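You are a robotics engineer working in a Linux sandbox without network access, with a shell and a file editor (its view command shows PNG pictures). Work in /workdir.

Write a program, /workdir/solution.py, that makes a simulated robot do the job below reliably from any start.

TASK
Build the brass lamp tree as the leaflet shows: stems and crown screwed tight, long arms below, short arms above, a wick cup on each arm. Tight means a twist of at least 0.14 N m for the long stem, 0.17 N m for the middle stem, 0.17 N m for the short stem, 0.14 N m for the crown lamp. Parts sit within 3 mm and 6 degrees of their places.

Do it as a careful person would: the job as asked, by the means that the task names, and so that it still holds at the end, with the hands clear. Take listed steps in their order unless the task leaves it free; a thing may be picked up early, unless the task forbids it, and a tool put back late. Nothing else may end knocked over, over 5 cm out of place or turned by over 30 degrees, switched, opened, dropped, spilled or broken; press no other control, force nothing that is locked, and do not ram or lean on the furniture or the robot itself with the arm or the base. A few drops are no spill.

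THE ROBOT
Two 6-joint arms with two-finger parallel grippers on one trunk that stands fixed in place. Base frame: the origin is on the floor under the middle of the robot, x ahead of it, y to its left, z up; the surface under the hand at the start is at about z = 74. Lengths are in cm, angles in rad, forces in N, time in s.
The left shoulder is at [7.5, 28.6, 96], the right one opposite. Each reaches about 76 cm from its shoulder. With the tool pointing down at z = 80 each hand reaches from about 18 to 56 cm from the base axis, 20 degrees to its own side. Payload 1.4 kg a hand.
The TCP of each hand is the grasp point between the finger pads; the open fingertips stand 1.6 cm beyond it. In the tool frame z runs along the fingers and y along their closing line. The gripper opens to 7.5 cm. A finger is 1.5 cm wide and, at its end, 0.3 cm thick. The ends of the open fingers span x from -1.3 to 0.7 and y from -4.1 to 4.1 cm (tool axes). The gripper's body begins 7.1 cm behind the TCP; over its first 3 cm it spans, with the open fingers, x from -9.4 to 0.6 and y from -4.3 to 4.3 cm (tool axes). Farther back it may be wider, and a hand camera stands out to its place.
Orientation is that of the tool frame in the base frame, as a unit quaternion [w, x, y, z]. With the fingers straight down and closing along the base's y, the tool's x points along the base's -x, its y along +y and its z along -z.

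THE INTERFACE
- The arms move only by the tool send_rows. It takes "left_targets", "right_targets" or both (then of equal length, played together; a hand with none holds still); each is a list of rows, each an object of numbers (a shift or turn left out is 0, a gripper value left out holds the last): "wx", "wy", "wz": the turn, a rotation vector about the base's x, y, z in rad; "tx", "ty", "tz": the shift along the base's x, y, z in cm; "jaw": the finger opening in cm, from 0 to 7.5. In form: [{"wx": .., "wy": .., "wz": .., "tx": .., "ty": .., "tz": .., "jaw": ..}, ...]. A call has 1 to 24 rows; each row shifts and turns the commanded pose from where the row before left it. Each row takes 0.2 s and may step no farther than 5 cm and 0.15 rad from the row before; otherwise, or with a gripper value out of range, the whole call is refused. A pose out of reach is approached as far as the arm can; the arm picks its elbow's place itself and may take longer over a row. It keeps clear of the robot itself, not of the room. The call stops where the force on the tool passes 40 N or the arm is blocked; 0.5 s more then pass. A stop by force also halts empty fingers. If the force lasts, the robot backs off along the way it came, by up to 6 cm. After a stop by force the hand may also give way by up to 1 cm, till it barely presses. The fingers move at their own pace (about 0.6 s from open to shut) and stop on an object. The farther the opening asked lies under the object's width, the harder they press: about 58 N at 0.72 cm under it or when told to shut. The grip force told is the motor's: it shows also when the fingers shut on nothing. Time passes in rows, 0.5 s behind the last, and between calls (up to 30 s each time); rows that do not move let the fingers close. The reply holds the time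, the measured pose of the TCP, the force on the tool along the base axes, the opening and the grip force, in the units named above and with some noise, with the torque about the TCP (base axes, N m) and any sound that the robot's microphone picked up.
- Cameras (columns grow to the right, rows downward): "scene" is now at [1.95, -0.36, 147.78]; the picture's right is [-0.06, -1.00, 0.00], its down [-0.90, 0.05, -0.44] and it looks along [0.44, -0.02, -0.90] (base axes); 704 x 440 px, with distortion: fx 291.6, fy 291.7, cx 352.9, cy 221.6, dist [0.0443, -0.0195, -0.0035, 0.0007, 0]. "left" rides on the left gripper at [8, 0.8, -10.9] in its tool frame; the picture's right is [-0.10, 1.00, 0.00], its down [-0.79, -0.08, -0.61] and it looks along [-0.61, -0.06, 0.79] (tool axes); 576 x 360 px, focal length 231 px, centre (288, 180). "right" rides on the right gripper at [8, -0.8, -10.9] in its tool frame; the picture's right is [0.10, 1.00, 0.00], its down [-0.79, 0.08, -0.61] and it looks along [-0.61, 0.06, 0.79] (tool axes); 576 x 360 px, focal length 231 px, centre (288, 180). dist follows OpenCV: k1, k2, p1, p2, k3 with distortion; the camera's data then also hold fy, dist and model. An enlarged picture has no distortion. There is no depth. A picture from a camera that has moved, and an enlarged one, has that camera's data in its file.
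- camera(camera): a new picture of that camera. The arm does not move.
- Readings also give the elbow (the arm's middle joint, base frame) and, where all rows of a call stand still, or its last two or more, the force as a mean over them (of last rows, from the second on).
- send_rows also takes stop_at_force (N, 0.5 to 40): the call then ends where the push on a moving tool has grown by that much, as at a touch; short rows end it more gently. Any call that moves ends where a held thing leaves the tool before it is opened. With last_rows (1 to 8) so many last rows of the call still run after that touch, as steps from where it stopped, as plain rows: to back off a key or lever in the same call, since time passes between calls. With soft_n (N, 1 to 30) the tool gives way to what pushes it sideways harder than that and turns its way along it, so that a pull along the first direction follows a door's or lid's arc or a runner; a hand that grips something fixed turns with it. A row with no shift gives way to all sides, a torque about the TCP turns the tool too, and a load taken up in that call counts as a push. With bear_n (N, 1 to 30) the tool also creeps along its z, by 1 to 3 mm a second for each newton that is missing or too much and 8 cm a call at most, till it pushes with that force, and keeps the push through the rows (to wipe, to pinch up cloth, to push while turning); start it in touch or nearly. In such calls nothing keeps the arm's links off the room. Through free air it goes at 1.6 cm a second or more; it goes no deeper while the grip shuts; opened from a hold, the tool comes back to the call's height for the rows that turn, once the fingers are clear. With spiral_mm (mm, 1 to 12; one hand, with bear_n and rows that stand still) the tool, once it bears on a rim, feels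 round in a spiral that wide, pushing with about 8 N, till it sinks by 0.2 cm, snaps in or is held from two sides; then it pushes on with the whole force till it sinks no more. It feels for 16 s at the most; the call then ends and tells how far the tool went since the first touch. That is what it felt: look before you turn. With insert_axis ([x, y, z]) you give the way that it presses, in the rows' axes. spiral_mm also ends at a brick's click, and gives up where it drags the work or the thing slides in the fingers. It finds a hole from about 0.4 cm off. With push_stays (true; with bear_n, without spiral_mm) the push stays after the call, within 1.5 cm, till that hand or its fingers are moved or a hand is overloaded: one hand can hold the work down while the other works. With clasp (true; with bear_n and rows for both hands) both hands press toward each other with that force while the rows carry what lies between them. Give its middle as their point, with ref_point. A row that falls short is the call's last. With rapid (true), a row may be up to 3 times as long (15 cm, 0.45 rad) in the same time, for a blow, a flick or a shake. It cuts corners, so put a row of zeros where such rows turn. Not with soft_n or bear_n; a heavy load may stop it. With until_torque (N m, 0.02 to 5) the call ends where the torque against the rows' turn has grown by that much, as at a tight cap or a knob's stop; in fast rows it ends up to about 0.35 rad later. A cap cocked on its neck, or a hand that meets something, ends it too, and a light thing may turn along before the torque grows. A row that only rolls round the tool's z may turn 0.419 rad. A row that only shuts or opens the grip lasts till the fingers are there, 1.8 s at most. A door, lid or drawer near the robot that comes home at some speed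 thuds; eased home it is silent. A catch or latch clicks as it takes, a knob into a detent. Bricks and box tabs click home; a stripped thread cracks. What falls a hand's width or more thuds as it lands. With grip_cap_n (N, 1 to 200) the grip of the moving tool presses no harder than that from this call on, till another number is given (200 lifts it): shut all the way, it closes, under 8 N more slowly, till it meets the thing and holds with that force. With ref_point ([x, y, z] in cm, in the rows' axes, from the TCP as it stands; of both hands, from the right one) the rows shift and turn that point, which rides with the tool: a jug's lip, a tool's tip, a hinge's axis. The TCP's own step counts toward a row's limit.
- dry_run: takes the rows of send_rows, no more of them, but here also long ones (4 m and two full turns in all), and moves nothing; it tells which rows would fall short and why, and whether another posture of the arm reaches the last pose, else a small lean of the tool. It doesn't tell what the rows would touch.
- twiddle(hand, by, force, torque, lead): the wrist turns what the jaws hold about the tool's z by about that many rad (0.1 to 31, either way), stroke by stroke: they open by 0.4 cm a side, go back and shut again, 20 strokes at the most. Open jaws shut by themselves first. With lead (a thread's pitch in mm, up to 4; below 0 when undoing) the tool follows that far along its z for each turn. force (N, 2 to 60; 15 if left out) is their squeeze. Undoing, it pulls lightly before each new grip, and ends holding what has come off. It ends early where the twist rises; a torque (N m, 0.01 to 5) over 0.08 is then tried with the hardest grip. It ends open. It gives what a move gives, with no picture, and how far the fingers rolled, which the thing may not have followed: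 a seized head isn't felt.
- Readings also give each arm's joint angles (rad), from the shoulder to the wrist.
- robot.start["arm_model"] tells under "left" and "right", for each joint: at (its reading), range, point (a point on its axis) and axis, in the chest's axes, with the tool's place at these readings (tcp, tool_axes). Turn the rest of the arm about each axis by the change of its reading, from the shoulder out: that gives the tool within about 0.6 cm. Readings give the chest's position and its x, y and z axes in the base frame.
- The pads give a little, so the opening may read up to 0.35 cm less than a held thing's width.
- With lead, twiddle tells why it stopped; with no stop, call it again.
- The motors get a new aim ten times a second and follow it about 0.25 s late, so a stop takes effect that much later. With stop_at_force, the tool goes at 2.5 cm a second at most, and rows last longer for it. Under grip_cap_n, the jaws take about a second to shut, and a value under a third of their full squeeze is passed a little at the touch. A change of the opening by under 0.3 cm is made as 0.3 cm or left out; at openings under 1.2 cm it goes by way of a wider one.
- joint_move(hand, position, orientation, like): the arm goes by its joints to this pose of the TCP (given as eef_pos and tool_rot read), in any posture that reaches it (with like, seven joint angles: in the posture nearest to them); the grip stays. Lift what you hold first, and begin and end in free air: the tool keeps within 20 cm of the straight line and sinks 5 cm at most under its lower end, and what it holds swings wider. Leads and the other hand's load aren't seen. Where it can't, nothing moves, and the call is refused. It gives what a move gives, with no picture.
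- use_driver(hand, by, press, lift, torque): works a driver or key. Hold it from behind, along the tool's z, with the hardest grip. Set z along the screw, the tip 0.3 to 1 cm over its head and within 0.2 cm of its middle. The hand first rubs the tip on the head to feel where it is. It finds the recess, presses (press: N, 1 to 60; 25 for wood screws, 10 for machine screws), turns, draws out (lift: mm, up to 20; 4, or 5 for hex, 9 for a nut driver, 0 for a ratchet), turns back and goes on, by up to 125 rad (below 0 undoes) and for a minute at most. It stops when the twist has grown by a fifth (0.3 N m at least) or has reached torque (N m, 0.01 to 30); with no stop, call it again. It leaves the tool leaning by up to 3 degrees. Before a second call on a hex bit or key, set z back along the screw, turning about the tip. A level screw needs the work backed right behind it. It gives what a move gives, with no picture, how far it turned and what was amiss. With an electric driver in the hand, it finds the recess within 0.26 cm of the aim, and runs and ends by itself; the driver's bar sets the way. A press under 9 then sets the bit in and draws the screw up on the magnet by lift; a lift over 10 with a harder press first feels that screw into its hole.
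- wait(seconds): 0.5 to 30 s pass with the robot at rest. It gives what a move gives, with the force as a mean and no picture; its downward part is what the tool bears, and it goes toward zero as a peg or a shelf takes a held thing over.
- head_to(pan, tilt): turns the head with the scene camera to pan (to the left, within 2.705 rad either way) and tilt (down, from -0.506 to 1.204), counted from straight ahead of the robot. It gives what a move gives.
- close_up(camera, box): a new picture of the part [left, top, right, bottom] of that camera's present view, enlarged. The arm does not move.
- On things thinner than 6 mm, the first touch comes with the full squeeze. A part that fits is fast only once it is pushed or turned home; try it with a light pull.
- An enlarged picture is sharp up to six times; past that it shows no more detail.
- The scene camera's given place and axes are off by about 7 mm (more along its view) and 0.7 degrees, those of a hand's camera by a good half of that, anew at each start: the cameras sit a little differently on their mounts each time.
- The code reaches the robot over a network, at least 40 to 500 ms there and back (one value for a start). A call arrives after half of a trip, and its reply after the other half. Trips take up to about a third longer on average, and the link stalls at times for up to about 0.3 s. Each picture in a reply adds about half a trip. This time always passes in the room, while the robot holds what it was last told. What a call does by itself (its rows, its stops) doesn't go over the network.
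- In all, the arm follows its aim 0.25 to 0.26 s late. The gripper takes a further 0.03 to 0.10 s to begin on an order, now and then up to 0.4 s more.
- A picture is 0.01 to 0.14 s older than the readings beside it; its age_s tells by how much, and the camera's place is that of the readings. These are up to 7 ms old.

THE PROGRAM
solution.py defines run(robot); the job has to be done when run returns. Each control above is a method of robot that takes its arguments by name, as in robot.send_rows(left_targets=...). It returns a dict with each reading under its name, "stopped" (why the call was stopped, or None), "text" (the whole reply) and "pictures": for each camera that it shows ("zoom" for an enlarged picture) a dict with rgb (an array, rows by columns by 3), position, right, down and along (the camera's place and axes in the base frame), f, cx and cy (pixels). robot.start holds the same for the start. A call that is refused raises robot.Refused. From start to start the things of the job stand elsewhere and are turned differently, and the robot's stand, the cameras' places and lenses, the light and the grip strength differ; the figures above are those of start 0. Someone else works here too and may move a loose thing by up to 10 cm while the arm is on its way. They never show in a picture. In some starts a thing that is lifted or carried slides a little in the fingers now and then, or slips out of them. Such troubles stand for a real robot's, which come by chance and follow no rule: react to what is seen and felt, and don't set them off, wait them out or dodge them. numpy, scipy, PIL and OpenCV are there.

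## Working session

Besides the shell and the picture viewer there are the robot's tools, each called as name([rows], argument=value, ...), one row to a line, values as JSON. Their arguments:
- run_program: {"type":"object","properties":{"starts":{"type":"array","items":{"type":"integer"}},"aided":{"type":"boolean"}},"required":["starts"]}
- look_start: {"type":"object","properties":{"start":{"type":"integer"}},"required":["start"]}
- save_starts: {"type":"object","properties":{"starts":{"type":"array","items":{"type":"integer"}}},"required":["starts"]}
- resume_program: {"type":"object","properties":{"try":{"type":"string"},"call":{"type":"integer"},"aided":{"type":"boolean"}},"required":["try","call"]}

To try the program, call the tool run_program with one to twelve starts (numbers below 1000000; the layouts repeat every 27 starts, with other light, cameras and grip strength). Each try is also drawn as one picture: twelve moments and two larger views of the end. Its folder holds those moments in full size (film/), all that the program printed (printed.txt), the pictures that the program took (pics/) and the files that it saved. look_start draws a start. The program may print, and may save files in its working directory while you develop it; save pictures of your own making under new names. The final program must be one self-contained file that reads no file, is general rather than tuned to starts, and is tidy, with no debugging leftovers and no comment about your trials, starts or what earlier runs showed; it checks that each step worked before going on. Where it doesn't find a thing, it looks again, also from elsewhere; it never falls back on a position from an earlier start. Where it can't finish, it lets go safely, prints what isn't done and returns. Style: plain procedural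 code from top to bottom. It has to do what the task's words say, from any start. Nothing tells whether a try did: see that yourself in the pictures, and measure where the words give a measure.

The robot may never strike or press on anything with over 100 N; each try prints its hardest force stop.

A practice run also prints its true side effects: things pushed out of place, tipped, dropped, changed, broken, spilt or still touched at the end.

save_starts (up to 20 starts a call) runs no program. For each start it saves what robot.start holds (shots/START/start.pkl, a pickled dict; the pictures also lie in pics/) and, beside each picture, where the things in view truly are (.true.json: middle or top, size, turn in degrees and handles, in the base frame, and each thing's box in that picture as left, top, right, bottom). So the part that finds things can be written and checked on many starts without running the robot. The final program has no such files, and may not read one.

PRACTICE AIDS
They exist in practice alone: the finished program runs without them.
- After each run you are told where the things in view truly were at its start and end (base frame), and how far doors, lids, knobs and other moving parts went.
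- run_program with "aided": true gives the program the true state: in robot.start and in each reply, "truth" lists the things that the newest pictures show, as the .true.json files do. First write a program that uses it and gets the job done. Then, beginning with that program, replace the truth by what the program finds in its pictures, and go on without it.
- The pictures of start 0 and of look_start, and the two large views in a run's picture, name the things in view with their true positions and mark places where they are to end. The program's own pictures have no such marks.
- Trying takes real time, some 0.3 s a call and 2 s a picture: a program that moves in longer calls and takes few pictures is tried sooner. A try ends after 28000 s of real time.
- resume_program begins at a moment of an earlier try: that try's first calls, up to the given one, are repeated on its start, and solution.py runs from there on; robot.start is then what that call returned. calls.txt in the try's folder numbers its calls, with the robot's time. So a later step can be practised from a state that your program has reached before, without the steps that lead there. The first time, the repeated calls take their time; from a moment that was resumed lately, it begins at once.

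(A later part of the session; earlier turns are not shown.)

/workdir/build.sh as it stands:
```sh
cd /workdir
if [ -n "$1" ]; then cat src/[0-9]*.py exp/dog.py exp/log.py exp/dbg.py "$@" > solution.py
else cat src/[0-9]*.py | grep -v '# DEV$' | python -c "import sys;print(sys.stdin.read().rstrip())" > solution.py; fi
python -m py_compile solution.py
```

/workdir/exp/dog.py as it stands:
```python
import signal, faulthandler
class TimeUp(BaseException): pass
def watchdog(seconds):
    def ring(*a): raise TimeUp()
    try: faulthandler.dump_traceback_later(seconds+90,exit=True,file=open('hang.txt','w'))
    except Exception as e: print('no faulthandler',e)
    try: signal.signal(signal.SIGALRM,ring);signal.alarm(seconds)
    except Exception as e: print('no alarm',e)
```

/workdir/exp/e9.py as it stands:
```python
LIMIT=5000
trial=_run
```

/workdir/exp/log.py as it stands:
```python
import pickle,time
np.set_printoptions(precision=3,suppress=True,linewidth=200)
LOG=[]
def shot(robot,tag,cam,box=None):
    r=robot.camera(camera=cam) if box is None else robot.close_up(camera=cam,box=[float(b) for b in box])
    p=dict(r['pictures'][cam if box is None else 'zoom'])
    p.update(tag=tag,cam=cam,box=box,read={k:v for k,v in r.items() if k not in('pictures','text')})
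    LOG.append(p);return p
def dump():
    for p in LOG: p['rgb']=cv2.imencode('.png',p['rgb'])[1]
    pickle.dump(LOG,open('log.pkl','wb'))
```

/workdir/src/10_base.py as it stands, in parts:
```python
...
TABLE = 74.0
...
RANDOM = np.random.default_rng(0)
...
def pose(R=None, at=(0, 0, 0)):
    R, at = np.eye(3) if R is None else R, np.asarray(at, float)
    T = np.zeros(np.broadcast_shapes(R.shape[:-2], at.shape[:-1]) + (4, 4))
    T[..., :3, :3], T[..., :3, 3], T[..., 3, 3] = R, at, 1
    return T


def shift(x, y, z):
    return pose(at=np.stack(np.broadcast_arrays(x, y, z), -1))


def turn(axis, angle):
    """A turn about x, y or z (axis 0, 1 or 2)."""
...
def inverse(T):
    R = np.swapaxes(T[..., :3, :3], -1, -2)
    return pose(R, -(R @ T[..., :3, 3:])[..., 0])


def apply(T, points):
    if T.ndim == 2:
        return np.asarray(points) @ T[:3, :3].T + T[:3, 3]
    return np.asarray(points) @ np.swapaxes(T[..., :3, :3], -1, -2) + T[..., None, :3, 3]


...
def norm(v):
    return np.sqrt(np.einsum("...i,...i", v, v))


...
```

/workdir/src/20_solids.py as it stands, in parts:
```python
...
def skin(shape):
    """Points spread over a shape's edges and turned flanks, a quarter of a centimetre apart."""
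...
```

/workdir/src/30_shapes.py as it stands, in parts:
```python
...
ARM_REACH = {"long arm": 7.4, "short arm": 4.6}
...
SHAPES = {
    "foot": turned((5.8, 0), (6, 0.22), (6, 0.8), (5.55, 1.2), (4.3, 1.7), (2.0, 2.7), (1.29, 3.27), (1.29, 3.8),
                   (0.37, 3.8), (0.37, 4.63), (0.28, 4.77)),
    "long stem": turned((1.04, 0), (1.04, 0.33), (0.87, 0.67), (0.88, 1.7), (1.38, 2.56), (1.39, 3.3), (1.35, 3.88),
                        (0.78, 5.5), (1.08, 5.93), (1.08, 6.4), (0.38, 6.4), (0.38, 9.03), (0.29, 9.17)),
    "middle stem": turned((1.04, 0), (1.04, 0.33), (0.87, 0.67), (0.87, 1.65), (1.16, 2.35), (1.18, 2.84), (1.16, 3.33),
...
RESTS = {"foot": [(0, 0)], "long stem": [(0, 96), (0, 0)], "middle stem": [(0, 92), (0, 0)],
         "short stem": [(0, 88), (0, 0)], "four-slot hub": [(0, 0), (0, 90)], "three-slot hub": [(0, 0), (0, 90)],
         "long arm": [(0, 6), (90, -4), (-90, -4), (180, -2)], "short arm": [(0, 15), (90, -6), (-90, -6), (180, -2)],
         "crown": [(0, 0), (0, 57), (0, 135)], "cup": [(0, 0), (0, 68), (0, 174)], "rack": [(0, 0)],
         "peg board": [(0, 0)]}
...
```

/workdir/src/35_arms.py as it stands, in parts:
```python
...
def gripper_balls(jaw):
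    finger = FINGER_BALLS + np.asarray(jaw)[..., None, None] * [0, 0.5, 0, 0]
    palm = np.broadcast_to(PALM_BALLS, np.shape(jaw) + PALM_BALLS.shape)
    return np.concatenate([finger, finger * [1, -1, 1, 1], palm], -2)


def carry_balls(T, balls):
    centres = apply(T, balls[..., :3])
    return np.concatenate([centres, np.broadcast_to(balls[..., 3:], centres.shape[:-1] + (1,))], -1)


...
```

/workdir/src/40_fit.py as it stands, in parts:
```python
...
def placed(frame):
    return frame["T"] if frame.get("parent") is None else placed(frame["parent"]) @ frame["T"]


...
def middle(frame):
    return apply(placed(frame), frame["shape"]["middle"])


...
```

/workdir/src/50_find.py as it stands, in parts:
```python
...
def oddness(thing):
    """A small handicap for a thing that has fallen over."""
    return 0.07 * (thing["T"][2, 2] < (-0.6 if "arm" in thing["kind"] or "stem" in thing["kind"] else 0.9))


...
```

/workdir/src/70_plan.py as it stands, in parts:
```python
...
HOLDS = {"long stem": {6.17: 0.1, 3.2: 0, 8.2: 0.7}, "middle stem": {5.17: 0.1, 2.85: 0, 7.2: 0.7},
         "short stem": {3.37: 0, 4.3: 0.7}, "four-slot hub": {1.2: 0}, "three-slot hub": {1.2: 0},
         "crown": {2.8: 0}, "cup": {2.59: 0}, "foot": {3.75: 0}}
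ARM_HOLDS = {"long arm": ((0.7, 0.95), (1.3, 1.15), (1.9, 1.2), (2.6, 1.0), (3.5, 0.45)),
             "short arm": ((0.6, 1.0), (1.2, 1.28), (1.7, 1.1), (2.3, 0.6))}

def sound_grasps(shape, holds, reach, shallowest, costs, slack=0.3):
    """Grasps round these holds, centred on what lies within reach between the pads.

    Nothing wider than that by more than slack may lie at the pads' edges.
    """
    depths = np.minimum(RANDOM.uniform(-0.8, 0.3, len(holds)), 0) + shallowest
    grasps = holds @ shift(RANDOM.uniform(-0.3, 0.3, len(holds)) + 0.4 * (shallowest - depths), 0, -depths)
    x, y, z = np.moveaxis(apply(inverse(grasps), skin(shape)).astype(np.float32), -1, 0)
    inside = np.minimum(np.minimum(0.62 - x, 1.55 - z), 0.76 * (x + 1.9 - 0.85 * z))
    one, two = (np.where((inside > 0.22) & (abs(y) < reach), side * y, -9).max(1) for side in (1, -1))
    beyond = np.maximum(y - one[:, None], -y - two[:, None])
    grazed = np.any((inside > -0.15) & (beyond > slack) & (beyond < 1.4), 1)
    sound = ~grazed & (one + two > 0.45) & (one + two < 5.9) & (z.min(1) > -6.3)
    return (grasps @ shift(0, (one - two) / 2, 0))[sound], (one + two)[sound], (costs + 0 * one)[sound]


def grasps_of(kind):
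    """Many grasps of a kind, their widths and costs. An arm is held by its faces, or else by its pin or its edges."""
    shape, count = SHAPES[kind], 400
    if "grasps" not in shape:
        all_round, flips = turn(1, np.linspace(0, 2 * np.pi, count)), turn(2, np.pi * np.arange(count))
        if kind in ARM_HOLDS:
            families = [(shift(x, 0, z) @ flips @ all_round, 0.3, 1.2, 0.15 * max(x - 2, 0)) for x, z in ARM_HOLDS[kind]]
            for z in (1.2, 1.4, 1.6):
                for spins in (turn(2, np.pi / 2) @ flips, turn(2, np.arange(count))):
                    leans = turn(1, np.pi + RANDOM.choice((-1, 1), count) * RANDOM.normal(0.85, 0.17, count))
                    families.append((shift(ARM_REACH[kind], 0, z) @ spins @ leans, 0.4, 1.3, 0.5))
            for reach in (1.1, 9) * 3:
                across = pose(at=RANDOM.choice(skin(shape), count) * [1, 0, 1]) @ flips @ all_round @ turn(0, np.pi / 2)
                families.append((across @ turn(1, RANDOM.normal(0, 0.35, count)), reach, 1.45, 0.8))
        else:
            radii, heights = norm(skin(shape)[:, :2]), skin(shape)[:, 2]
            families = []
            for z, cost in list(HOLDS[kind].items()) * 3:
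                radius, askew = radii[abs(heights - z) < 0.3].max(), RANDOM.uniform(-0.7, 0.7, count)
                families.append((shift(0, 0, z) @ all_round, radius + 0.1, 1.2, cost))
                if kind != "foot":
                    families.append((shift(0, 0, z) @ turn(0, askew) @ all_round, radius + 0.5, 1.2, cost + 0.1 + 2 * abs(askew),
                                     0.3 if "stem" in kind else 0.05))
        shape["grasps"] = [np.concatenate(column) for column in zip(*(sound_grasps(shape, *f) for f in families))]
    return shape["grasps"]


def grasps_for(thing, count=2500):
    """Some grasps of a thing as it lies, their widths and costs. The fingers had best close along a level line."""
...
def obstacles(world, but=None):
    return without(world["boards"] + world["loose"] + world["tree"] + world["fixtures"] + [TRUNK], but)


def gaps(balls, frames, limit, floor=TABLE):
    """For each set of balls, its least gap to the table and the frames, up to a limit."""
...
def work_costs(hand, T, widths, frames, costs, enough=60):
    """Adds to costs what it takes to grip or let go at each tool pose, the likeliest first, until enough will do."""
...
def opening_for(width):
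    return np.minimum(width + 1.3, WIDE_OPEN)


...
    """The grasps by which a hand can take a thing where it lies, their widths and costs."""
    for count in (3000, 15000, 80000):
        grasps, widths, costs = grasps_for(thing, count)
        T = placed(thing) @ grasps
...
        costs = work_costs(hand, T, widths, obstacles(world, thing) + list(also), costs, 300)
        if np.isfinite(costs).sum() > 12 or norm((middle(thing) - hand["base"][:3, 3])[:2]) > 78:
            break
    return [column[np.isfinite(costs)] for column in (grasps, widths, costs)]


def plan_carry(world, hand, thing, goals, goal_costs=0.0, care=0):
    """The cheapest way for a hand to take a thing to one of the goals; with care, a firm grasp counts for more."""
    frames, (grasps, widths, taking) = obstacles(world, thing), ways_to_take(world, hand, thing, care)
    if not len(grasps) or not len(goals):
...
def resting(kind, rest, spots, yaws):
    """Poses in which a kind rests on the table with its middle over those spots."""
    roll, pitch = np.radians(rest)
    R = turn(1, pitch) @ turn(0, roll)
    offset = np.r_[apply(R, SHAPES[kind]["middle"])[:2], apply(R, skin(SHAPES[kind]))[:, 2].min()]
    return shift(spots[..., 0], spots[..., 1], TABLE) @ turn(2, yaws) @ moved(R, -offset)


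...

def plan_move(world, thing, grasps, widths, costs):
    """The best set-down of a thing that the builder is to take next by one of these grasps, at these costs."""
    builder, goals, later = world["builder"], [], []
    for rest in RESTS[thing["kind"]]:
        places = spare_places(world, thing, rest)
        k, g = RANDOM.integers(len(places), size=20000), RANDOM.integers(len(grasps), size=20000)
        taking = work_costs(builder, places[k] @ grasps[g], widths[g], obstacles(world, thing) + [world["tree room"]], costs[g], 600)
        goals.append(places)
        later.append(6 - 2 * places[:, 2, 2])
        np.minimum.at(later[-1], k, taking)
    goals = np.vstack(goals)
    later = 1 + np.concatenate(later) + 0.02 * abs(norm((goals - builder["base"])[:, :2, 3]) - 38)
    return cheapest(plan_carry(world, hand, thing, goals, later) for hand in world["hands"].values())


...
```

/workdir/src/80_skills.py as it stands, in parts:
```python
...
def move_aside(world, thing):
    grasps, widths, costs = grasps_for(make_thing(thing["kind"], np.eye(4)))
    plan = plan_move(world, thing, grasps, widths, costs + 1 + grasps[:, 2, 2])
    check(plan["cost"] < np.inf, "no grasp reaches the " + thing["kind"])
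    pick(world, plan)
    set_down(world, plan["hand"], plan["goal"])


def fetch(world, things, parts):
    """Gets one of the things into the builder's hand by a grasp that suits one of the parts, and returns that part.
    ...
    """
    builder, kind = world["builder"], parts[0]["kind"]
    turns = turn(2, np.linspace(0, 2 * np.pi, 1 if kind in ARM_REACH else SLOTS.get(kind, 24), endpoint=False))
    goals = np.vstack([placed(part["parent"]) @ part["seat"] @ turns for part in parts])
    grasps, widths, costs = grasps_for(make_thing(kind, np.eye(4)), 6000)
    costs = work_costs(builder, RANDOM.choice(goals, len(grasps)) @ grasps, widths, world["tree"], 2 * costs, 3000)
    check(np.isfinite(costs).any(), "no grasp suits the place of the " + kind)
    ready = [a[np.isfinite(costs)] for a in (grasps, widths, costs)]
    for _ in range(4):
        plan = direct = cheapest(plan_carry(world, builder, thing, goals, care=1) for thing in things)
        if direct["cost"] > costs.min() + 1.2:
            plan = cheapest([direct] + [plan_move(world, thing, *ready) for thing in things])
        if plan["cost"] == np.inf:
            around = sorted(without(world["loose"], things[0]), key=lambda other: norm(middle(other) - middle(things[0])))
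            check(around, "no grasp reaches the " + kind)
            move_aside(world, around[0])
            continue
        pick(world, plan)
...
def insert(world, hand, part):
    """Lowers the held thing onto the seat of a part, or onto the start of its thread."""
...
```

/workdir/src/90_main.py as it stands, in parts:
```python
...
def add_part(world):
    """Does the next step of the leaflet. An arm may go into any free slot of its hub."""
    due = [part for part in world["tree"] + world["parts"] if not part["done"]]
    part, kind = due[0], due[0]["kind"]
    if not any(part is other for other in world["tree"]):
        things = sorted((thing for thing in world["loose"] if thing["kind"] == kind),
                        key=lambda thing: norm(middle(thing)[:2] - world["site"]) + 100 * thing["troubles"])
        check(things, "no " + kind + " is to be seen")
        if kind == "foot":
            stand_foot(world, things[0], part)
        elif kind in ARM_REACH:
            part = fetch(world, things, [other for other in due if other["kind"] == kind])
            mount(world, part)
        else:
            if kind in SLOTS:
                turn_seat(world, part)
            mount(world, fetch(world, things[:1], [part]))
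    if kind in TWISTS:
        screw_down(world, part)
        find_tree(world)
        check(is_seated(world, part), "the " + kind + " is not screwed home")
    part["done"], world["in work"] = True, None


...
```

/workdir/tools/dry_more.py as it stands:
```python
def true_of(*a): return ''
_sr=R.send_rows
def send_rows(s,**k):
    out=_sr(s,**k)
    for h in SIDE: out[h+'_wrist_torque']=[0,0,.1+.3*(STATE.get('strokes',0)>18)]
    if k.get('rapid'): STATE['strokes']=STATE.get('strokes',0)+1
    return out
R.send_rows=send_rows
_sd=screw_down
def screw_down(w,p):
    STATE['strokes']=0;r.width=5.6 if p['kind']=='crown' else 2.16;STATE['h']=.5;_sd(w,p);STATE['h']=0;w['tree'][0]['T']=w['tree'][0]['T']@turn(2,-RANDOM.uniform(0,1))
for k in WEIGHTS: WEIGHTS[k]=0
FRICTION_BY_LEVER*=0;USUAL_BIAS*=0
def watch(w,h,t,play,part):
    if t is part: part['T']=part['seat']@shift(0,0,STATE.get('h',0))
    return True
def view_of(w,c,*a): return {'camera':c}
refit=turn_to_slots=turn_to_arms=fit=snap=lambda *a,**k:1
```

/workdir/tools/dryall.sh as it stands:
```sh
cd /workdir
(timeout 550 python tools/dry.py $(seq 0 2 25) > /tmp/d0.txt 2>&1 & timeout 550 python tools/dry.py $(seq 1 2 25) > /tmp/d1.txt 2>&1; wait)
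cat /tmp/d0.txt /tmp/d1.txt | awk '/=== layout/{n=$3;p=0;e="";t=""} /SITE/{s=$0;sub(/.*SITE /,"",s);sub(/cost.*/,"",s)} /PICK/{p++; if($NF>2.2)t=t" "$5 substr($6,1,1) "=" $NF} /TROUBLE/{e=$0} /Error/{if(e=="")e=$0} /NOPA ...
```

```bash
cd /workdir && cat > /tmp/flat.py <<'E'
import sys;sys.argv=sys.argv[:1];exec(open('/workdir/tools/dry.py').read())
for kind in ARM_REACH:
    g,w,c=grasps_of(kind);ok={}
    for rest in RESTS[kind]:
        T=resting(kind,rest,np.zeros(2),0)@g;ok[rest]=gaps(carry_balls(T,gripper_balls(opening_for(w))),[],1)
        print(kind,rest,[(float(u),int(((c==u)&(ok[rest]>0)).sum()),int(((c==u)&(ok[rest]>0)&(ok[RESTS[kind][0]]>0)).sum())) for u in np.unique(c)],'pin z',apply(resting(kind,rest,np.zeros(2),0),(ARM_REACH[kind],0,1.4))[2]-TABLE)
        i=(c==.5)&(ok[rest]>0)
        if rest[0]==90: print(np.c_[ok[rest][i],np.degrees(np.arccos(-g[i,2,2])),T[i,2,0],T[i,2,1],g[i,2,0]][:30])
E
python /tmp/flat.py; grep -A12 "layout 7" /tmp/d1.txt | cut -c1-150;  grep -B1 -A1 "long stem" <(sed -n '/layout 7/,/layout 9/p' /tmp/d1.txt) | cut -c1-150
```

```text
long arm (0, 6) [(0.0, 356, 356), (0.09000000357627869, 115, 115), (0.22499999403953552, 108, 108), (0.5, 349, 349), (0.800000011920929, 3, 3)] pin z 2.390941838812509
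long arm (90, -4) [(0.0, 0, 0), (0.09000000357627869, 0, 0), (0.22499999403953552, 0, 0), (0.5, 46, 12), (0.800000011920929, 129, 0)] pin z 0.7976768961937921
[[ 0.045 49.787 -0.644 -0.07   0.764]
 [ 0.004 56.318  0.553  0.07  -0.832]
 [ 0.032 37.958 -0.787 -0.07   0.615]
 [ 0.061 58.303 -0.524 -0.07   0.851]
 [ 0.067 44.784 -0.708 -0.07   0.704]
 [ 0.075 62.183  0.466  0.07  -0.884]
 [ 0.113 38.846 -0.777 -0.07   0.627]
 [ 0.058 41.04  -0.752 -0.07   0.657]
 [ 0.043 57.452  0.537  0.07  -0.843]
 [ 0.08  44.214 -0.717 -0.003  0.697]
 [ 0.002 50.518 -0.634 -0.07   0.772]
 [ 0.042 64.86   0.424  0.07  -0.905]
 [ 0.068 61.224  0.48   0.07  -0.877]
 [ 0.185 58.858 -0.516 -0.07   0.856]
 [ 0.126 65.18  -0.419 -0.07   0.908]
 [ 0.085 63.158 -0.45  -0.07   0.892]
 [ 0.095 55.823 -0.56  -0.07   0.827]
 [ 0.057 45.114 -0.704 -0.07   0.709]
 [ 0.262 52.969 -0.601 -0.07   0.798]
 [ 0.056 53.432 -0.594 -0.07   0.803]
 [ 0.003 43.695 -0.721 -0.07   0.691]
 [ 0.038 65.015 -0.421 -0.07   0.906]
 [ 0.276 43.948 -0.718 -0.07   0.694]
 [ 0.028 58.54  -0.521 -0.07   0.853]
 [ 0.103 45.121 -0.704 -0.07   0.709]
 [ 0.115 49.199 -0.652 -0.07   0.757]
 [ 0.094 43.757 -0.721 -0.07   0.692]
 [ 0.115 61.78   0.472  0.07  -0.881]
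 [ 0.095 46.981 -0.681 -0.07   0.731]
 [ 0.034 58.684  0.518  0.07  -0.854]]
long arm (-90, -4) [(0.0, 0, 0), (0.09000000357627869, 0, 0), (0.22499999403953552, 0, 0), (0.5, 46, 15), (0.800000011920929, 139, 0)] pin z 0.7976768961937921
long arm (180, -2) [(0.0, 42, 0), (0.09000000357627869, 34, 0), (0.22499999403953552, 92, 0), (0.5, 0, 0), (0.800000011920929, 2, 0)] pin z 0.4576084429613303
short arm (0, 15) [(0.0, 347, 347), (0.04500000178813934, 104, 104), (0.5, 261, 261), (0.800000011920929, 3, 3)] pin z 1.91126513907885
short arm (90, -6) [(0.0, 0, 0), (0.04500000178813934, 0, 0), (0.5, 39, 4), (0.800000011920929, 102, 0)] pin z 0.7775444979763932
[[ 0.046 54.403 -0.579 -0.105  0.813]
 [ 0.018 60.571  0.489  0.105 -0.871]
 [ 0.057 36.342 -0.801 -0.105  0.593]
 [ 0.011 43.56  -0.721 -0.105  0.689]
 [ 0.024 43.256 -0.724 -0.105  0.685]
 [ 0.008 48.378 -0.661 -0.105  0.748]
 [ 0.048 63.868  0.438  0.105 -0.898]
 [ 0.073 61.753  0.473  0.012 -0.881]
 [ 0.038 39.148 -0.775  0.024  0.631]
 [ 0.188 49.389 -0.647 -0.105  0.759]
 [ 0.015 37.413 -0.79  -0.105  0.608]
 [ 0.137 47.589 -0.671 -0.105  0.738]
 [ 0.04  52.814 -0.601 -0.105  0.797]
 [ 0.162 57.317 -0.537 -0.105  0.842]
 [ 0.079 45.306 -0.699 -0.105  0.711]
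 [ 0.179 57.703 -0.531 -0.105  0.845]
 [ 0.002 36.827 -0.796 -0.105  0.599]
 [ 0.113 62.034  0.466  0.105 -0.883]
 [ 0.135 36.99  -0.794 -0.105  0.602]
 [ 0.082 66.001 -0.404 -0.105  0.914]
 [ 0.11  54.14  -0.583 -0.105  0.81 ]
 [ 0.064 60.372  0.492  0.105 -0.869]
 [ 0.115 50.231 -0.636 -0.105  0.769]
 [ 0.013 56.662 -0.547 -0.105  0.835]
 [ 0.061 61.259  0.478  0.105 -0.877]
 [ 0.183 47.945 -0.666 -0.105  0.743]
 [ 0.118 64.366  0.43   0.105 -0.902]
 [ 0.176 49.148 -0.651 -0.105  0.756]
 [ 0.201 48.433 -0.66  -0.105  0.748]
 [ 0.007 46.784 -0.681 -0.105  0.729]]
short arm (-90, -6) [(0.0, 0, 0), (0.04500000178813934, 0, 0), (0.5, 33, 4), (0.800000011920929, 122, 0)] pin z 0.7775444979763932
short arm (180, -2) [(0.0, 65, 0), (0.04500000178813934, 77, 0), (0.5, 0, 0), (0.800000011920929, 5, 0)] pin z 0.4562993855705315
=== layout 7
[16 54s] SITE right [ 39.7 -25.1] D 34.0 crowd 3.8 cost 10.0 [ 35.  17. 103.]
[16 54s] PICK the cup right [ 35.6 -24.8  75.5] up 1.00 w 3.90 lean 2 cost 1.01
[21 66s] SET DOWN [ 38.5 -49.7  74. ] up 1.00
[26 78s] PICK the cup right [ 44.9 -31.   75.5] up 1.00 w 3.90 lean 9 cost 1.10
[31 88s] SET DOWN [ 45.2 -45.9  74. ] up 1.00
[36 99s] PICK the cup right [ 49.7 -23.8  75.5] up 1.00 w 3.90 lean 1 cost 1.22
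[41 111s] SET DOWN [ 49.9 -40.   74. ] up 1.00
[46 122s] PICK the foot right [58.1 -5.6 76.4] up 1.00 w 2.58 lean 29 cost 0.14
[51 134s] SET DOWN [ 39.7 -25.1  74. ] up 1.00
[56 146s] PICK the long stem left [65.2  5.  75.3] up -0.10 w 2.78 lean 39 cost 8.05
[61 160s] SET DOWN [53.4 -4.4 75.7] up -0.10
[67 175s] PICK the long stem right [57.4 -6.7 75.3] up -0.10 w 2.78 lean 47 cost 7.93
[51 134s] SET DOWN [ 39.7 -25.1  74. ] up 1.00
[56 146s] PICK the long stem left [65.2  5.  75.3] up -0.10 w 2.78 lean 39 cost 8.05
[61 160s] SET DOWN [53.4 -4.4 75.7] up -0.10
[67 175s] PICK the long stem right [57.4 -6.7 75.3] up -0.10 w 2.78 lean 47 cost 7.93
[74 197s] SET DOWN [53.4 -4.6 75.7] up -0.10
[79 206s] PICK the long stem left [57.7 -6.3 75.3] up -0.10 w 2.89 lean 52 cost 4.12
[86 227s] SET DOWN [42.9 26.9 75.7] up -0.10
[91 240s] PICK the long stem right [41.  22.8 75.3] up -0.10 w 2.78 lean 50 cost 0.48
[102 281s] INSERT long stem lean 46
[105 288s]   over [-0.9 -2.5  4.6] [ -3. -11.   4.] tcp [ 39.92 -25.95  83.42] jaw 2.78 F [0.2, -0.5, 0.1] M [0, 0, 0.4]
--
[107 292s]   pushed [ 0.1  0.1 -8. ] [0. 0. 0.] tcp [ 39.7  -25.86  82.16] jaw 2.78 F [0.2, -0.5, 0.1] M [0, 0, 0.4]
[109 297s] SEAT long stem [0. 0. 0.] [0. 0. 0.]
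[111 306s] SEAT long stem [0. 0. 5.] [0. 0. 0.]
[135 392s] SEAT long stem [0. 0. 0.] [0. 0. 0.]
[135 392s] PICK the four-slot hub right [43.6 10.7 74.9] up 1.00 w 5.40 lean 24 cost 0.16
```

```bash
cd /workdir && python - <<'E'
import sys;sys.path.insert(0,'tools');from ed import *
sub(', (-90, -4), (180, -2)]',', (-90, -4)]');sub(', (-90, -6), (180, -2)]',', (-90, -6)]')
fn('sound_grasps','''
def grasps_round(holds, shallowest):
    """Poses of the tool that have these holds somewhere on the pads, mostly near the tips."""
    deeper = np.maximum(RANDOM.uniform(-0.3, 0.8, len(holds)), 0)
    return holds @ shift(RANDOM.uniform(-0.3, 0.3, len(holds)) + 0.4 * deeper, 0, deeper - shallowest)


def sound_grasps(shape, grasps, reach, costs, slack=0.3):
    """Centres grasps on what lies within reach between the pads; nothing wider by slack may lie at their edges."""
    x, y, z = np.moveaxis(apply(inverse(grasps), skin(shape)).astype(np.float32), -1, 0)
    inside = np.minimum(np.minimum(0.62 - x, 1.55 - z), 0.76 * (x + 1.9 - 0.85 * z))
    one, two = (np.where((inside > 0.22) & (abs(y) < reach), side * y, -9).max(1) for side in (1, -1))
    beyond = np.maximum(y - one[:, None], -y - two[:, None])
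    grazed = np.any((inside > -0.15) & (beyond > slack) & (beyond < 1.4), 1)
    sound = ~grazed & (one + two > 0.45) & (one + two < 5.9) & (z.min(1) > -6.3)
    return (grasps @ shift(0, (one - two) / 2, 0))[sound], (one + two)[sound], (costs + 0 * one)[sound]


def pin_grasps(kind, count):
    """Slanting grasps of an arm's pin with just a corner of the pads, so that they will do while it lies flat."""
    flips, leans = RANDOM.choice((-1, 1), (2, count)), RANDOM.uniform(0.6, 1.2, count)
    corner = shift(flips[0] * RANDOM.uniform(0.38, 0.5, count), 0, RANDOM.uniform(1.3, 1.55, count))
    return (shift(ARM_REACH[kind], 0, 0) @ turn(2, flips[1] * np.pi / 2) @ corner @ turn(1, np.pi - flips[0] * leans)
            @ shift(0.55 * flips[0], 0, -1.52))
''')
fn('grasps_of','''
def grasps_of(kind):
    """Many grasps of a kind, their widths and costs. An arm is held by its faces, or else by its pin or its edges."""
    shape, count = SHAPES[kind], 400
    if "grasps" not in shape:
        all_round, flips = turn(1, np.linspace(0, 2 * np.pi, count)), turn(2, np.pi * np.arange(count))
        families = [(grasps_round(shift(x, 0, z) @ flips @ all_round, 1.2), 0.3, 0.15 * max(x - 2, 0))
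                    for x, z in ARM_HOLDS.get(kind, ())]
        for _ in range(3 * (kind in ARM_HOLDS)):
            pin = shift(ARM_REACH[kind], 0, 1.5) @ turn(2, np.arange(count)) @ turn(1, RANDOM.uniform(1.9, 4.4, count))
            edges = pose(at=RANDOM.choice(skin(shape), count) * [1, 0, 1]) @ flips @ all_round @ turn(0, np.pi / 2)
            families += [(pin_grasps(kind, count), 0.4, 0.4), (grasps_round(pin, 1.3), 0.4, 0.5),
                         (grasps_round(edges @ turn(1, RANDOM.normal(0, 0.35, count)), 1.45), 1.1, 0.6)]
        for z, cost in list(HOLDS.get(kind, {}).items()) * 3:
            radius, askew = norm(skin(shape)[abs(skin(shape)[:, 2] - z) < 0.3, :2]).max(), RANDOM.uniform(-0.7, 0.7, count)
            families.append((grasps_round(shift(0, 0, z) @ all_round, 1.2), radius + 0.1, cost))
            if kind != "foot":
                families.append((grasps_round(shift(0, 0, z) @ turn(0, askew) @ all_round, 1.2), radius + 0.5,
                                 cost + 0.1 + 2 * abs(askew), 0.3 if "stem" in kind else 0.05))
        shape["grasps"] = [np.concatenate(column) for column in zip(*(sound_grasps(shape, *f) for f in families))]
    return shape["grasps"]
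''')
sub('def plan_move(world, thing, grasps, widths, costs):','def plan_move(world, thing, grasps, widths, costs, also=()):')
sub('obstacles(world, thing) + [world["tree room"]], costs[g]','obstacles(world, thing) + list(also), costs[g]')
sub('costs + 1 + grasps[:, 2, 2])','costs + 1 + grasps[:, 2, 2], [world["tree room"]])')
sub('later.append(6 - 2 * places[:, 2, 2])','later.append(RANDOM.uniform(6, 7, len(places)) - 2 * places[:, 2, 2])')
sub('''    for _ in range(4):
        plan = direct''','''    for _ in range(6):
        plan = direct''')
sub('''            part = fetch(world, things, [other''','''            flat = [thing for thing in things if thing["T"][2, 2] < 0.7 and thing["troubles"] < 2]
            part = fetch(world, flat or things, [other''')
sub('''An arm may go into any free slot of its hub.''','''An arm may go into any free slot of its hub; those that lie flat have first choice.''')
sub('(-0.6 if "arm" in thing["kind"] or "stem" in thing["kind"] else 0.9))','0.9 and "arm" not in thing["kind"] and "stem" not in thing["kind"])')
E
bash build.sh exp/e9.py; python /tmp/flat.py | grep arm;  bash tools/dryall.sh | cut -c1-200
```

```text
long arm (0, 6) [(0.0, 355, 355), (0.09000000357627869, 115, 115), (0.22499999403953552, 108, 108), (0.4000000059604645, 49, 49), (0.5, 445, 445), (0.6000000238418579, 1, 1)] pin z 2.390941838812509
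long arm (90, -4) [(0.0, 0, 0), (0.09000000357627869, 0, 0), (0.22499999403953552, 0, 0), (0.4000000059604645, 9, 9), (0.5, 5, 0), (0.6000000238418579, 47, 0)] pin z 0.7976768961937921
long arm (-90, -4) [(0.0, 0, 0), (0.09000000357627869, 0, 0), (0.22499999403953552, 0, 0), (0.4000000059604645, 14, 14), (0.5, 5, 0), (0.6000000238418579, 35, 0)] pin z 0.7976768961937921
short arm (0, 15) [(0.0, 346, 346), (0.04500000178813934, 104, 104), (0.4000000059604645, 37, 37), (0.5, 397, 397), (0.6000000238418579, 0, 0)] pin z 1.91126513907885
short arm (90, -6) [(0.0, 0, 0), (0.04500000178813934, 0, 0), (0.4000000059604645, 9, 5), (0.5, 2, 0), (0.6000000238418579, 18, 0)] pin z 0.7775444979763932
short arm (-90, -6) [(0.0, 0, 0), (0.04500000178813934, 0, 0), (0.4000000059604645, 12, 9), (0.5, 10, 0), (0.6000000238418579, 13, 0)] pin z 0.7775444979763932
0 right [ 36.4 -17. ] D 33.1 crowd 2.5  picks 30 1553s] 17  longs=2.32 longa=2.54 np1 np1 
1 right [ 34.7 -14.7] D 32.5 crowd 3.4  picks 15 867s] 7  [298 867s] TROUBLE no long arm is to be seen
2 right [ 35.  -46.5] D 33.4 crowd 1.4  picks 28 1534s] 28  longs=2.26 
3 right [ 30. -48.] D 30.0 crowd 1.4  picks 28 1499s] 18  longs=2.34 np1 shorta=8.35 shorta=8.22 shorta=2.52 
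4 right [ 34.8 -37.7] D 29.8 crowd 2.1  picks 24 1307s] 38  np1 np1 
5 right [ 31.8 -10.1] D 32.6 crowd 1.3  picks 26 1371s] 28  middles=2.32 longa=3.48 np1 np1 np1 
6 right [27.7 -2.6] D 35.0 crowd 2.1  picks 29 1383s] 55  np1 np0.6 shorta=4.73 shorta=3.78 shorta=2.87 np1 np1 np1 np0.6 np1 
7 right [ 38.9 -25.1] D 33.2 crowd 3.8  picks 29 1411s] 40  longs=8.05 np1 shorta=2.59 np1 np1 
8 right [ 34.2 -12.9] D 33.0 crowd 3.4  picks 26 1244s] 67  np1 np1 
9 right [ 31.3 -44.9] D 29.4 crowd 1.3  picks 26 1331s] 51  longs=2.39 middles=2.41 shorts=2.76 
10 right [29.4 -8. ] D 32.1 crowd 1.2  picks 23 1230s] 79  np1 np1 np1 
11 right [ 31.8 -45.9] D 30.4 crowd 1.4  picks 24 1299s] 62  shorta=2.46 
12 right [ 39.9 -38.7] D 35.0 crowd 2.2  picks 1 78s] 80  [26 78s] TROUBLE no grasp reaches the middle stem
13 right [ 33.9 -51. ] D 34.9 crowd 1.5  picks 28 1404s] 76  longa=2.22 np1 cupr=3.10 
14 right [ 33.  -10.7] D 33.2 crowd 1.3  picks 25 1342s] 92  np1 np1 np1 
15 right [ 36.1 -19.2] D 31.9 crowd 2.6  picks 28 1534s] 88  shorta=3.14 
16 right [ 34.6 -44.8] D 32.2 crowd 1.3  picks 28 1403s] 104  longs=2.22 shorta=3.48 np1 
17 left [34.7 44.9] D 32.3 crowd 1.3  picks 27 1409s] 98  
18 right [ 38.2 -44.2] D 35.2 crowd 2.3  picks 28 1463s] 118  longa=2.42 middles=2.30 shorta=2.22 np1 
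19 right [ 40.2 -29.4] D 34.2 crowd 2.9  picks 26 1382s] 111  
20 right [24.9 -4.6] D 31.6 crowd 2.1  picks 26 1341s] 133  np1 np1 np1 np1 np1 
21 right [ 34.3 -10.5] D 34.3 crowd 3.1  picks 26 1303s] 122  longa=2.27 
22 right [ 34.  -14.2] D 32.2 crowd 2.4  picks 26 1366s] 146  np1 np1 
23 right [ 34.9 -19.9] D 30.6 crowd 2.8  picks 17 857s] 130  [300 857s] TROUBLE the long arm does not come to hand
24 right [29.1 -7.4] D 32.3 crowd 1.2  picks 26 1304s] 160  np1 np1 shorta=7.81 shorta=2.24 np1 
25 right [ 27.9 -51.9] D 31.0 crowd 1.6  picks 25 1361s] 141  
```

```bash
cd /workdir && python - <<'E'
import sys;sys.path.insert(0,'tools');from ed import *
fn('skin','''
def surface(shape):
    """Points on a shape's edges and turned flanks."""
    round_about = turn(2, np.arange(16) * np.pi / 8)
    return np.vstack([shape["edges"][:, :3]] + [
        solid["at"] + apply(round_about, np.insert(solid["flanks"][:, :2], 1, 0, 1)).reshape(-1, 3)
        for solid in shape["solids"] if "at" in solid])


def skin(shape):
    """Points of a shape's surface, a quarter of a centimetre apart."""
    if "skin" not in shape:
        points = surface(shape)
        shape["skin"] = points[np.unique(np.round(points / 0.25), axis=0, return_index=True)[1]]
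    return shape["skin"]
''')
sub('apply(inverse(grasps), skin(shape)).astype','apply(inverse(grasps), surface(shape)).astype')
sub('RANDOM.uniform(1.3, 1.55, count)','RANDOM.uniform(1.5, 2, count)')
sub('''            edges = pose(at=RANDOM.choice(skin(shape), count) * [1, 0, 1]) @ flips @ all_round @ turn(0, np.pi / 2)
''','''            spots, sides = np.split(RANDOM.choice(shape["solids"][0]["edges"], count)[:, :6], 2, 1)
            edges = pose(at=spots * [1, 0, 1]) @ turn(1, -np.arctan2(sides[:, 2], sides[:, 0])) @ flips
            edges = edges @ turn(0, RANDOM.choice((-1, 1), count) * np.pi / 2)
''')
sub('RANDOM.normal(0, 0.35, count)), 1.45), 1.1, 0.6)','RANDOM.normal(0, 0.35, count)), 1.5), 1.1, 0.6)')
sub('for count in (3000, 15000, 80000):','for count in (3000, 15000, 60000, 60000, 60000):')
fn('ways_to_take','''
def ways_to_take(world, hand, thing, care, also=()):
    """The grasps by which a hand can take a thing where it lies, their widths and costs."""
    found = []
    for count in (3000, 15000) + (40000,) * 5:
        grasps, widths, costs = grasps_for(thing, count)
        T = placed(thing) @ grasps
        costs = (1 + care) * costs + RANDOM.uniform(0, thing["troubles"], count) + 0.3 * np.maximum(-T[:, 2, 0], 0)
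        costs = work_costs(hand, T, widths, obstacles(world, thing) + list(also), costs, 300)
        found.append([column[np.isfinite(costs)] for column in (grasps, widths, costs)])
        out_of_reach = norm((middle(thing) - hand["base"][:3, 3])[:2]) > 78
        if sum(len(f[0]) for f in found) > 15 or out_of_reach or count > 3000 and (also or thing["kind"] in ARM_HOLDS):
            break
    return [np.concatenate(column) for column in zip(*found)]
''')
E
bash build.sh exp/e9.py; time python /tmp/flat.py | grep arm;  bash tools/dryall.sh | sed 's/ np1//g' | cut -c1-200 | grep -E "=[4-9]|TROUB|Err"
```

```text
long arm (0, 6) [(0.0, 355, 355), (0.09000000357627869, 115, 115), (0.22499999403953552, 107, 107), (0.4000000059604645, 154, 154), (0.5, 197, 197), (0.6000000238418579, 0, 0)] pin z 2.390941838812509
long arm (90, -4) [(0.0, 0, 0), (0.09000000357627869, 0, 0), (0.22499999403953552, 0, 0), (0.4000000059604645, 53, 30), (0.5, 0, 0), (0.6000000238418579, 57, 0)] pin z 0.7976768961937921
long arm (-90, -4) [(0.0, 0, 0), (0.09000000357627869, 0, 0), (0.22499999403953552, 0, 0), (0.4000000059604645, 62, 45), (0.5, 0, 0), (0.6000000238418579, 70, 0)] pin z 0.7976768961937921
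short arm (0, 15) [(0.0, 346, 346), (0.04500000178813934, 98, 98), (0.4000000059604645, 123, 123), (0.5, 206, 206), (0.6000000238418579, 0, 0)] pin z 1.91126513907885
short arm (90, -6) [(0.0, 0, 0), (0.04500000178813934, 0, 0), (0.4000000059604645, 56, 21), (0.5, 0, 0), (0.6000000238418579, 9, 0)] pin z 0.7775444979763932
short arm (-90, -6) [(0.0, 0, 0), (0.04500000178813934, 0, 0), (0.4000000059604645, 60, 27), (0.5, 0, 0), (0.6000000238418579, 5, 0)] pin z 0.7775444979763932
1 right [ 34.7 -14.7] D 32.5 crowd 3.4  picks 15 859s] 8  [294 859s] TROUBLE no long arm is to be seen
7 right [ 39.2 -22.9] D 33.9 crowd 3.8  picks 34 1621s] 46  shorta=2.81 longs=3.59 longa=2.31 shorta=8.36 shorta=8.16 shorta=2.57 
11 right [ 33.1 -45.3] D 31.1 crowd 1.4  picks 18 970s] 67  middles=2.23 [330 970s] TROUBLE the short arm does not come to hand
12 right [ 39.7 -38.7] D 34.8 crowd 2.2  picks 11 474s] 82  longs=2.49 longa=3.70 [167 474s] TROUBLE the middle stem does not come to hand
16 right [ 34.6 -44.5] D 32.1 crowd 1.3  picks 21 1029s] 102  longs=2.36 [361 1029s] TROUBLE the short arm does not come to hand
20 right [27.3 -4.8] D 33.0 crowd 2.1  picks 19 923s] 131  np0.6 np0.6 np0.3 [324 923s] TROUBLE the short arm does not come to hand
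23 right [ 34.9 -19.1] D 30.9 crowd 2.6  picks 17 873s] 138  shorta=2.93 shorta=2.41 [301 873s] TROUBLE the long arm does not come to hand
25 right [ 29.5 -51.3] D 31.7 crowd 1.5  picks 28 1441s] 150  shorta=8.39 shorta=8.13 shorta=2.34 
real	0m0.801s
user	0m0.712s
sys	0m0.081s
```

```bash
cd /workdir && ls && wc -l src/* && cat build.sh && cat exp/dbg.py && cat exp/e9.py
```

```text
__pycache__
build.sh
cache
exp
pics
runs
shots
solution.py
src
start0
tools
   101 src/10_base.py
   157 src/20_solids.py
   116 src/30_shapes.py
   110 src/35_arms.py
   244 src/40_fit.py
   253 src/50_find.py
   174 src/60_motion.py
   226 src/65_look.py
   269 src/70_plan.py
    81 src/75_setup.py
   199 src/80_skills.py
    41 src/85_recover.py
    92 src/90_main.py
  2063 total
cd /workdir
if [ -n "$1" ]; then cat src/[0-9]*.py exp/dog.py exp/log.py exp/dbg.py "$@" > solution.py
else cat src/[0-9]*.py | grep -v '# DEV$' | python -c "import sys;print(sys.stdin.read().rstrip())" > solution.py; fi
python -m py_compile solution.py
import traceback,sys
SHOTS=[];STATE={'n':0,'clock':0}
class Spy:
    def __init__(s,r): s.r=r;s.start=r.start;s.Refused=r.Refused
    def __getattr__(s,n):
        def call(**k):
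            out=getattr(s.r,n)(**k);STATE['n']+=1;STATE['clock']=out.get('clock',STATE['clock'])
            if out.get('stopped'): say('STOPPED',n,out['stopped'])
            t=out.get('text','')
            for l in t.split('\n'):
                if 'sound' in l or 'heard' in l: say('SOUND',l)
            return out
        return call
OUT=open("log.txt","w")
def say(*a): print('[%d %.0fs]'%(STATE['n'],STATE['clock']),*a,flush=True,file=OUT)
def overlay(view,frames,others=(),text=''):
    im=view['rgb'][...,::-1].copy()
    for f in frames:
        e=visible_edges(view,f,others)
        if len(e[0]):
            for p in edge_geometry(view,f,e)[1]: cv2.circle(im,tuple(np.round(p*16).astype(int)),14,(0,0,255),-1,cv2.LINE_AA,4)
    cv2.putText(im,text,(3,18),0,.6,(255,255,255),2);return im
def snap(view,frames=(),others=(),text=''):
    name='v%04d_%d.jpg'%(view.get('n',STATE['n']),len(SHOTS)%10);SHOTS.append(name);cv2.imwrite(name,overlay(view,frames,others,'%d %s'%(view.get('n',STATE['n']),text)))
_make_view=make_view
def make_view(p,c): return dict(_make_view(p,c),n=STATE['n'])
_refit=refit
def refit(view,frames,free,*a,**k):
    T0=free['T'].copy();s=_refit(view,frames,free,*a,**k);d=difference(free['T'],T0)
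    what=free.get('kind') or free.get('side') or 'cam '+free.get('name','')
    say('  refit',what,'%.2f'%s,(d[:3]*10).round(1),(d[3:]*1e3).round(0))
    if sys._getframe(1).f_code.co_name!='watch': snap(view,frames,a[2],'%s %.2f'%(what,s))
    return s
_home_in=home_in
def home_in(hand,goal,point=(0,0,0),*a,**k):
    n=STATE['n'];d0=difference(goal@shift(*point),hand['T']@shift(*point));r=_home_in(hand,goal,point,*a,**k);d=difference(goal@shift(*point),hand['T']@shift(*point))
    say('  home',STATE['n']-n,(d0[:3]*10).round(1),'->',(d[:3]*10).round(1),(d[3:]*1e3).round(0));return r
def save(world,name):
    def strip(w,r):
        w['robot']=r
        for h in w['hands'].values(): h['robot']=r
    r=world['robot'];strip(world,None);pickle.dump((world,STATE['n']),open(name+'.pkl','wb'));strip(world,r);say('SAVED',name)
def restore(robot,path):
    world,STATE['n']=pickle.load(open(path,'rb'));world['robot']=robot
    for h in world['hands'].values(): h['robot']=robot
    for f in frames_in(world):
        if 'kind' in f: f['shape']=SHAPES[f['kind']]
    STATE['world']=world;return world
def brief(hand):
    r,h=hand['reply'],hand['side'];return 'tcp %s jaw %.2f F %s M %s'%(hand['T'][:3,3].round(2),hand['jaw'],r[h+'_contact_force'],r[h+'_wrist_torque'])
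_run=run
def run(robot):
    watchdog(LIMIT)
    try: trial(Spy(robot))
    except Exception as e: traceback.print_exc(file=OUT);print(repr(e)[:100])
    say('cpu %.0f'%time.process_time())
    pickle.dump(MOVES,open('moves.pkl','wb'))
MOVES=[];_follow=follow
def follow(hand,path,pace=1.0,free=True,**k):
    q0=hand['q'];r=_follow(hand,path,pace,free,**k)
    MOVES.append(dict(side=hand['side'],q0=q0,prev=([q0]+list(path))[-2],goal=path[-1],q=hand['q'],lag=joints_for(SHOULDERS[hand['side']],hand['aim'])+hand['offset']-hand['q'],pace=pace,free=free and not r,held=hand['held'] and hand['held']['kind'],n=STATE['n']));return r
def truths(robot,cam,names,box=None):
    r=robot.camera(camera=cam) if box is None else robot.close_up(camera=cam,box=box)
    return [(t['name'][:9],t.get('centre'),t.get('turn',t.get('yaw')),t.get('tilt')) for t in r.get('truth') or [] if any(n in t['name'] for n in names)]
def extra(r): return [l for l in r['text'].split('\n') if not l.startswith(('left_','right_','chest','head','clock'))]
def true_of(world,point,names):
    c=pixels_in(world['scene'],point);r=world['robot'].close_up(camera='scene',box=[c[0]-56,c[1]-35,c[0]+56,c[1]+35])
    return [(t['name'][:9],t['foot_top_z'],t['yaw'],t['tilt']) for t in r.get('truth') or [] if any(n in t['name'] for n in names)]
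def lagof(hand): return ((joints_for(SHOULDERS[hand['side']],hand['aim'])+hand['offset']-hand['q'])*1e3).round(0)
LIMIT=5000
trial=_run
```

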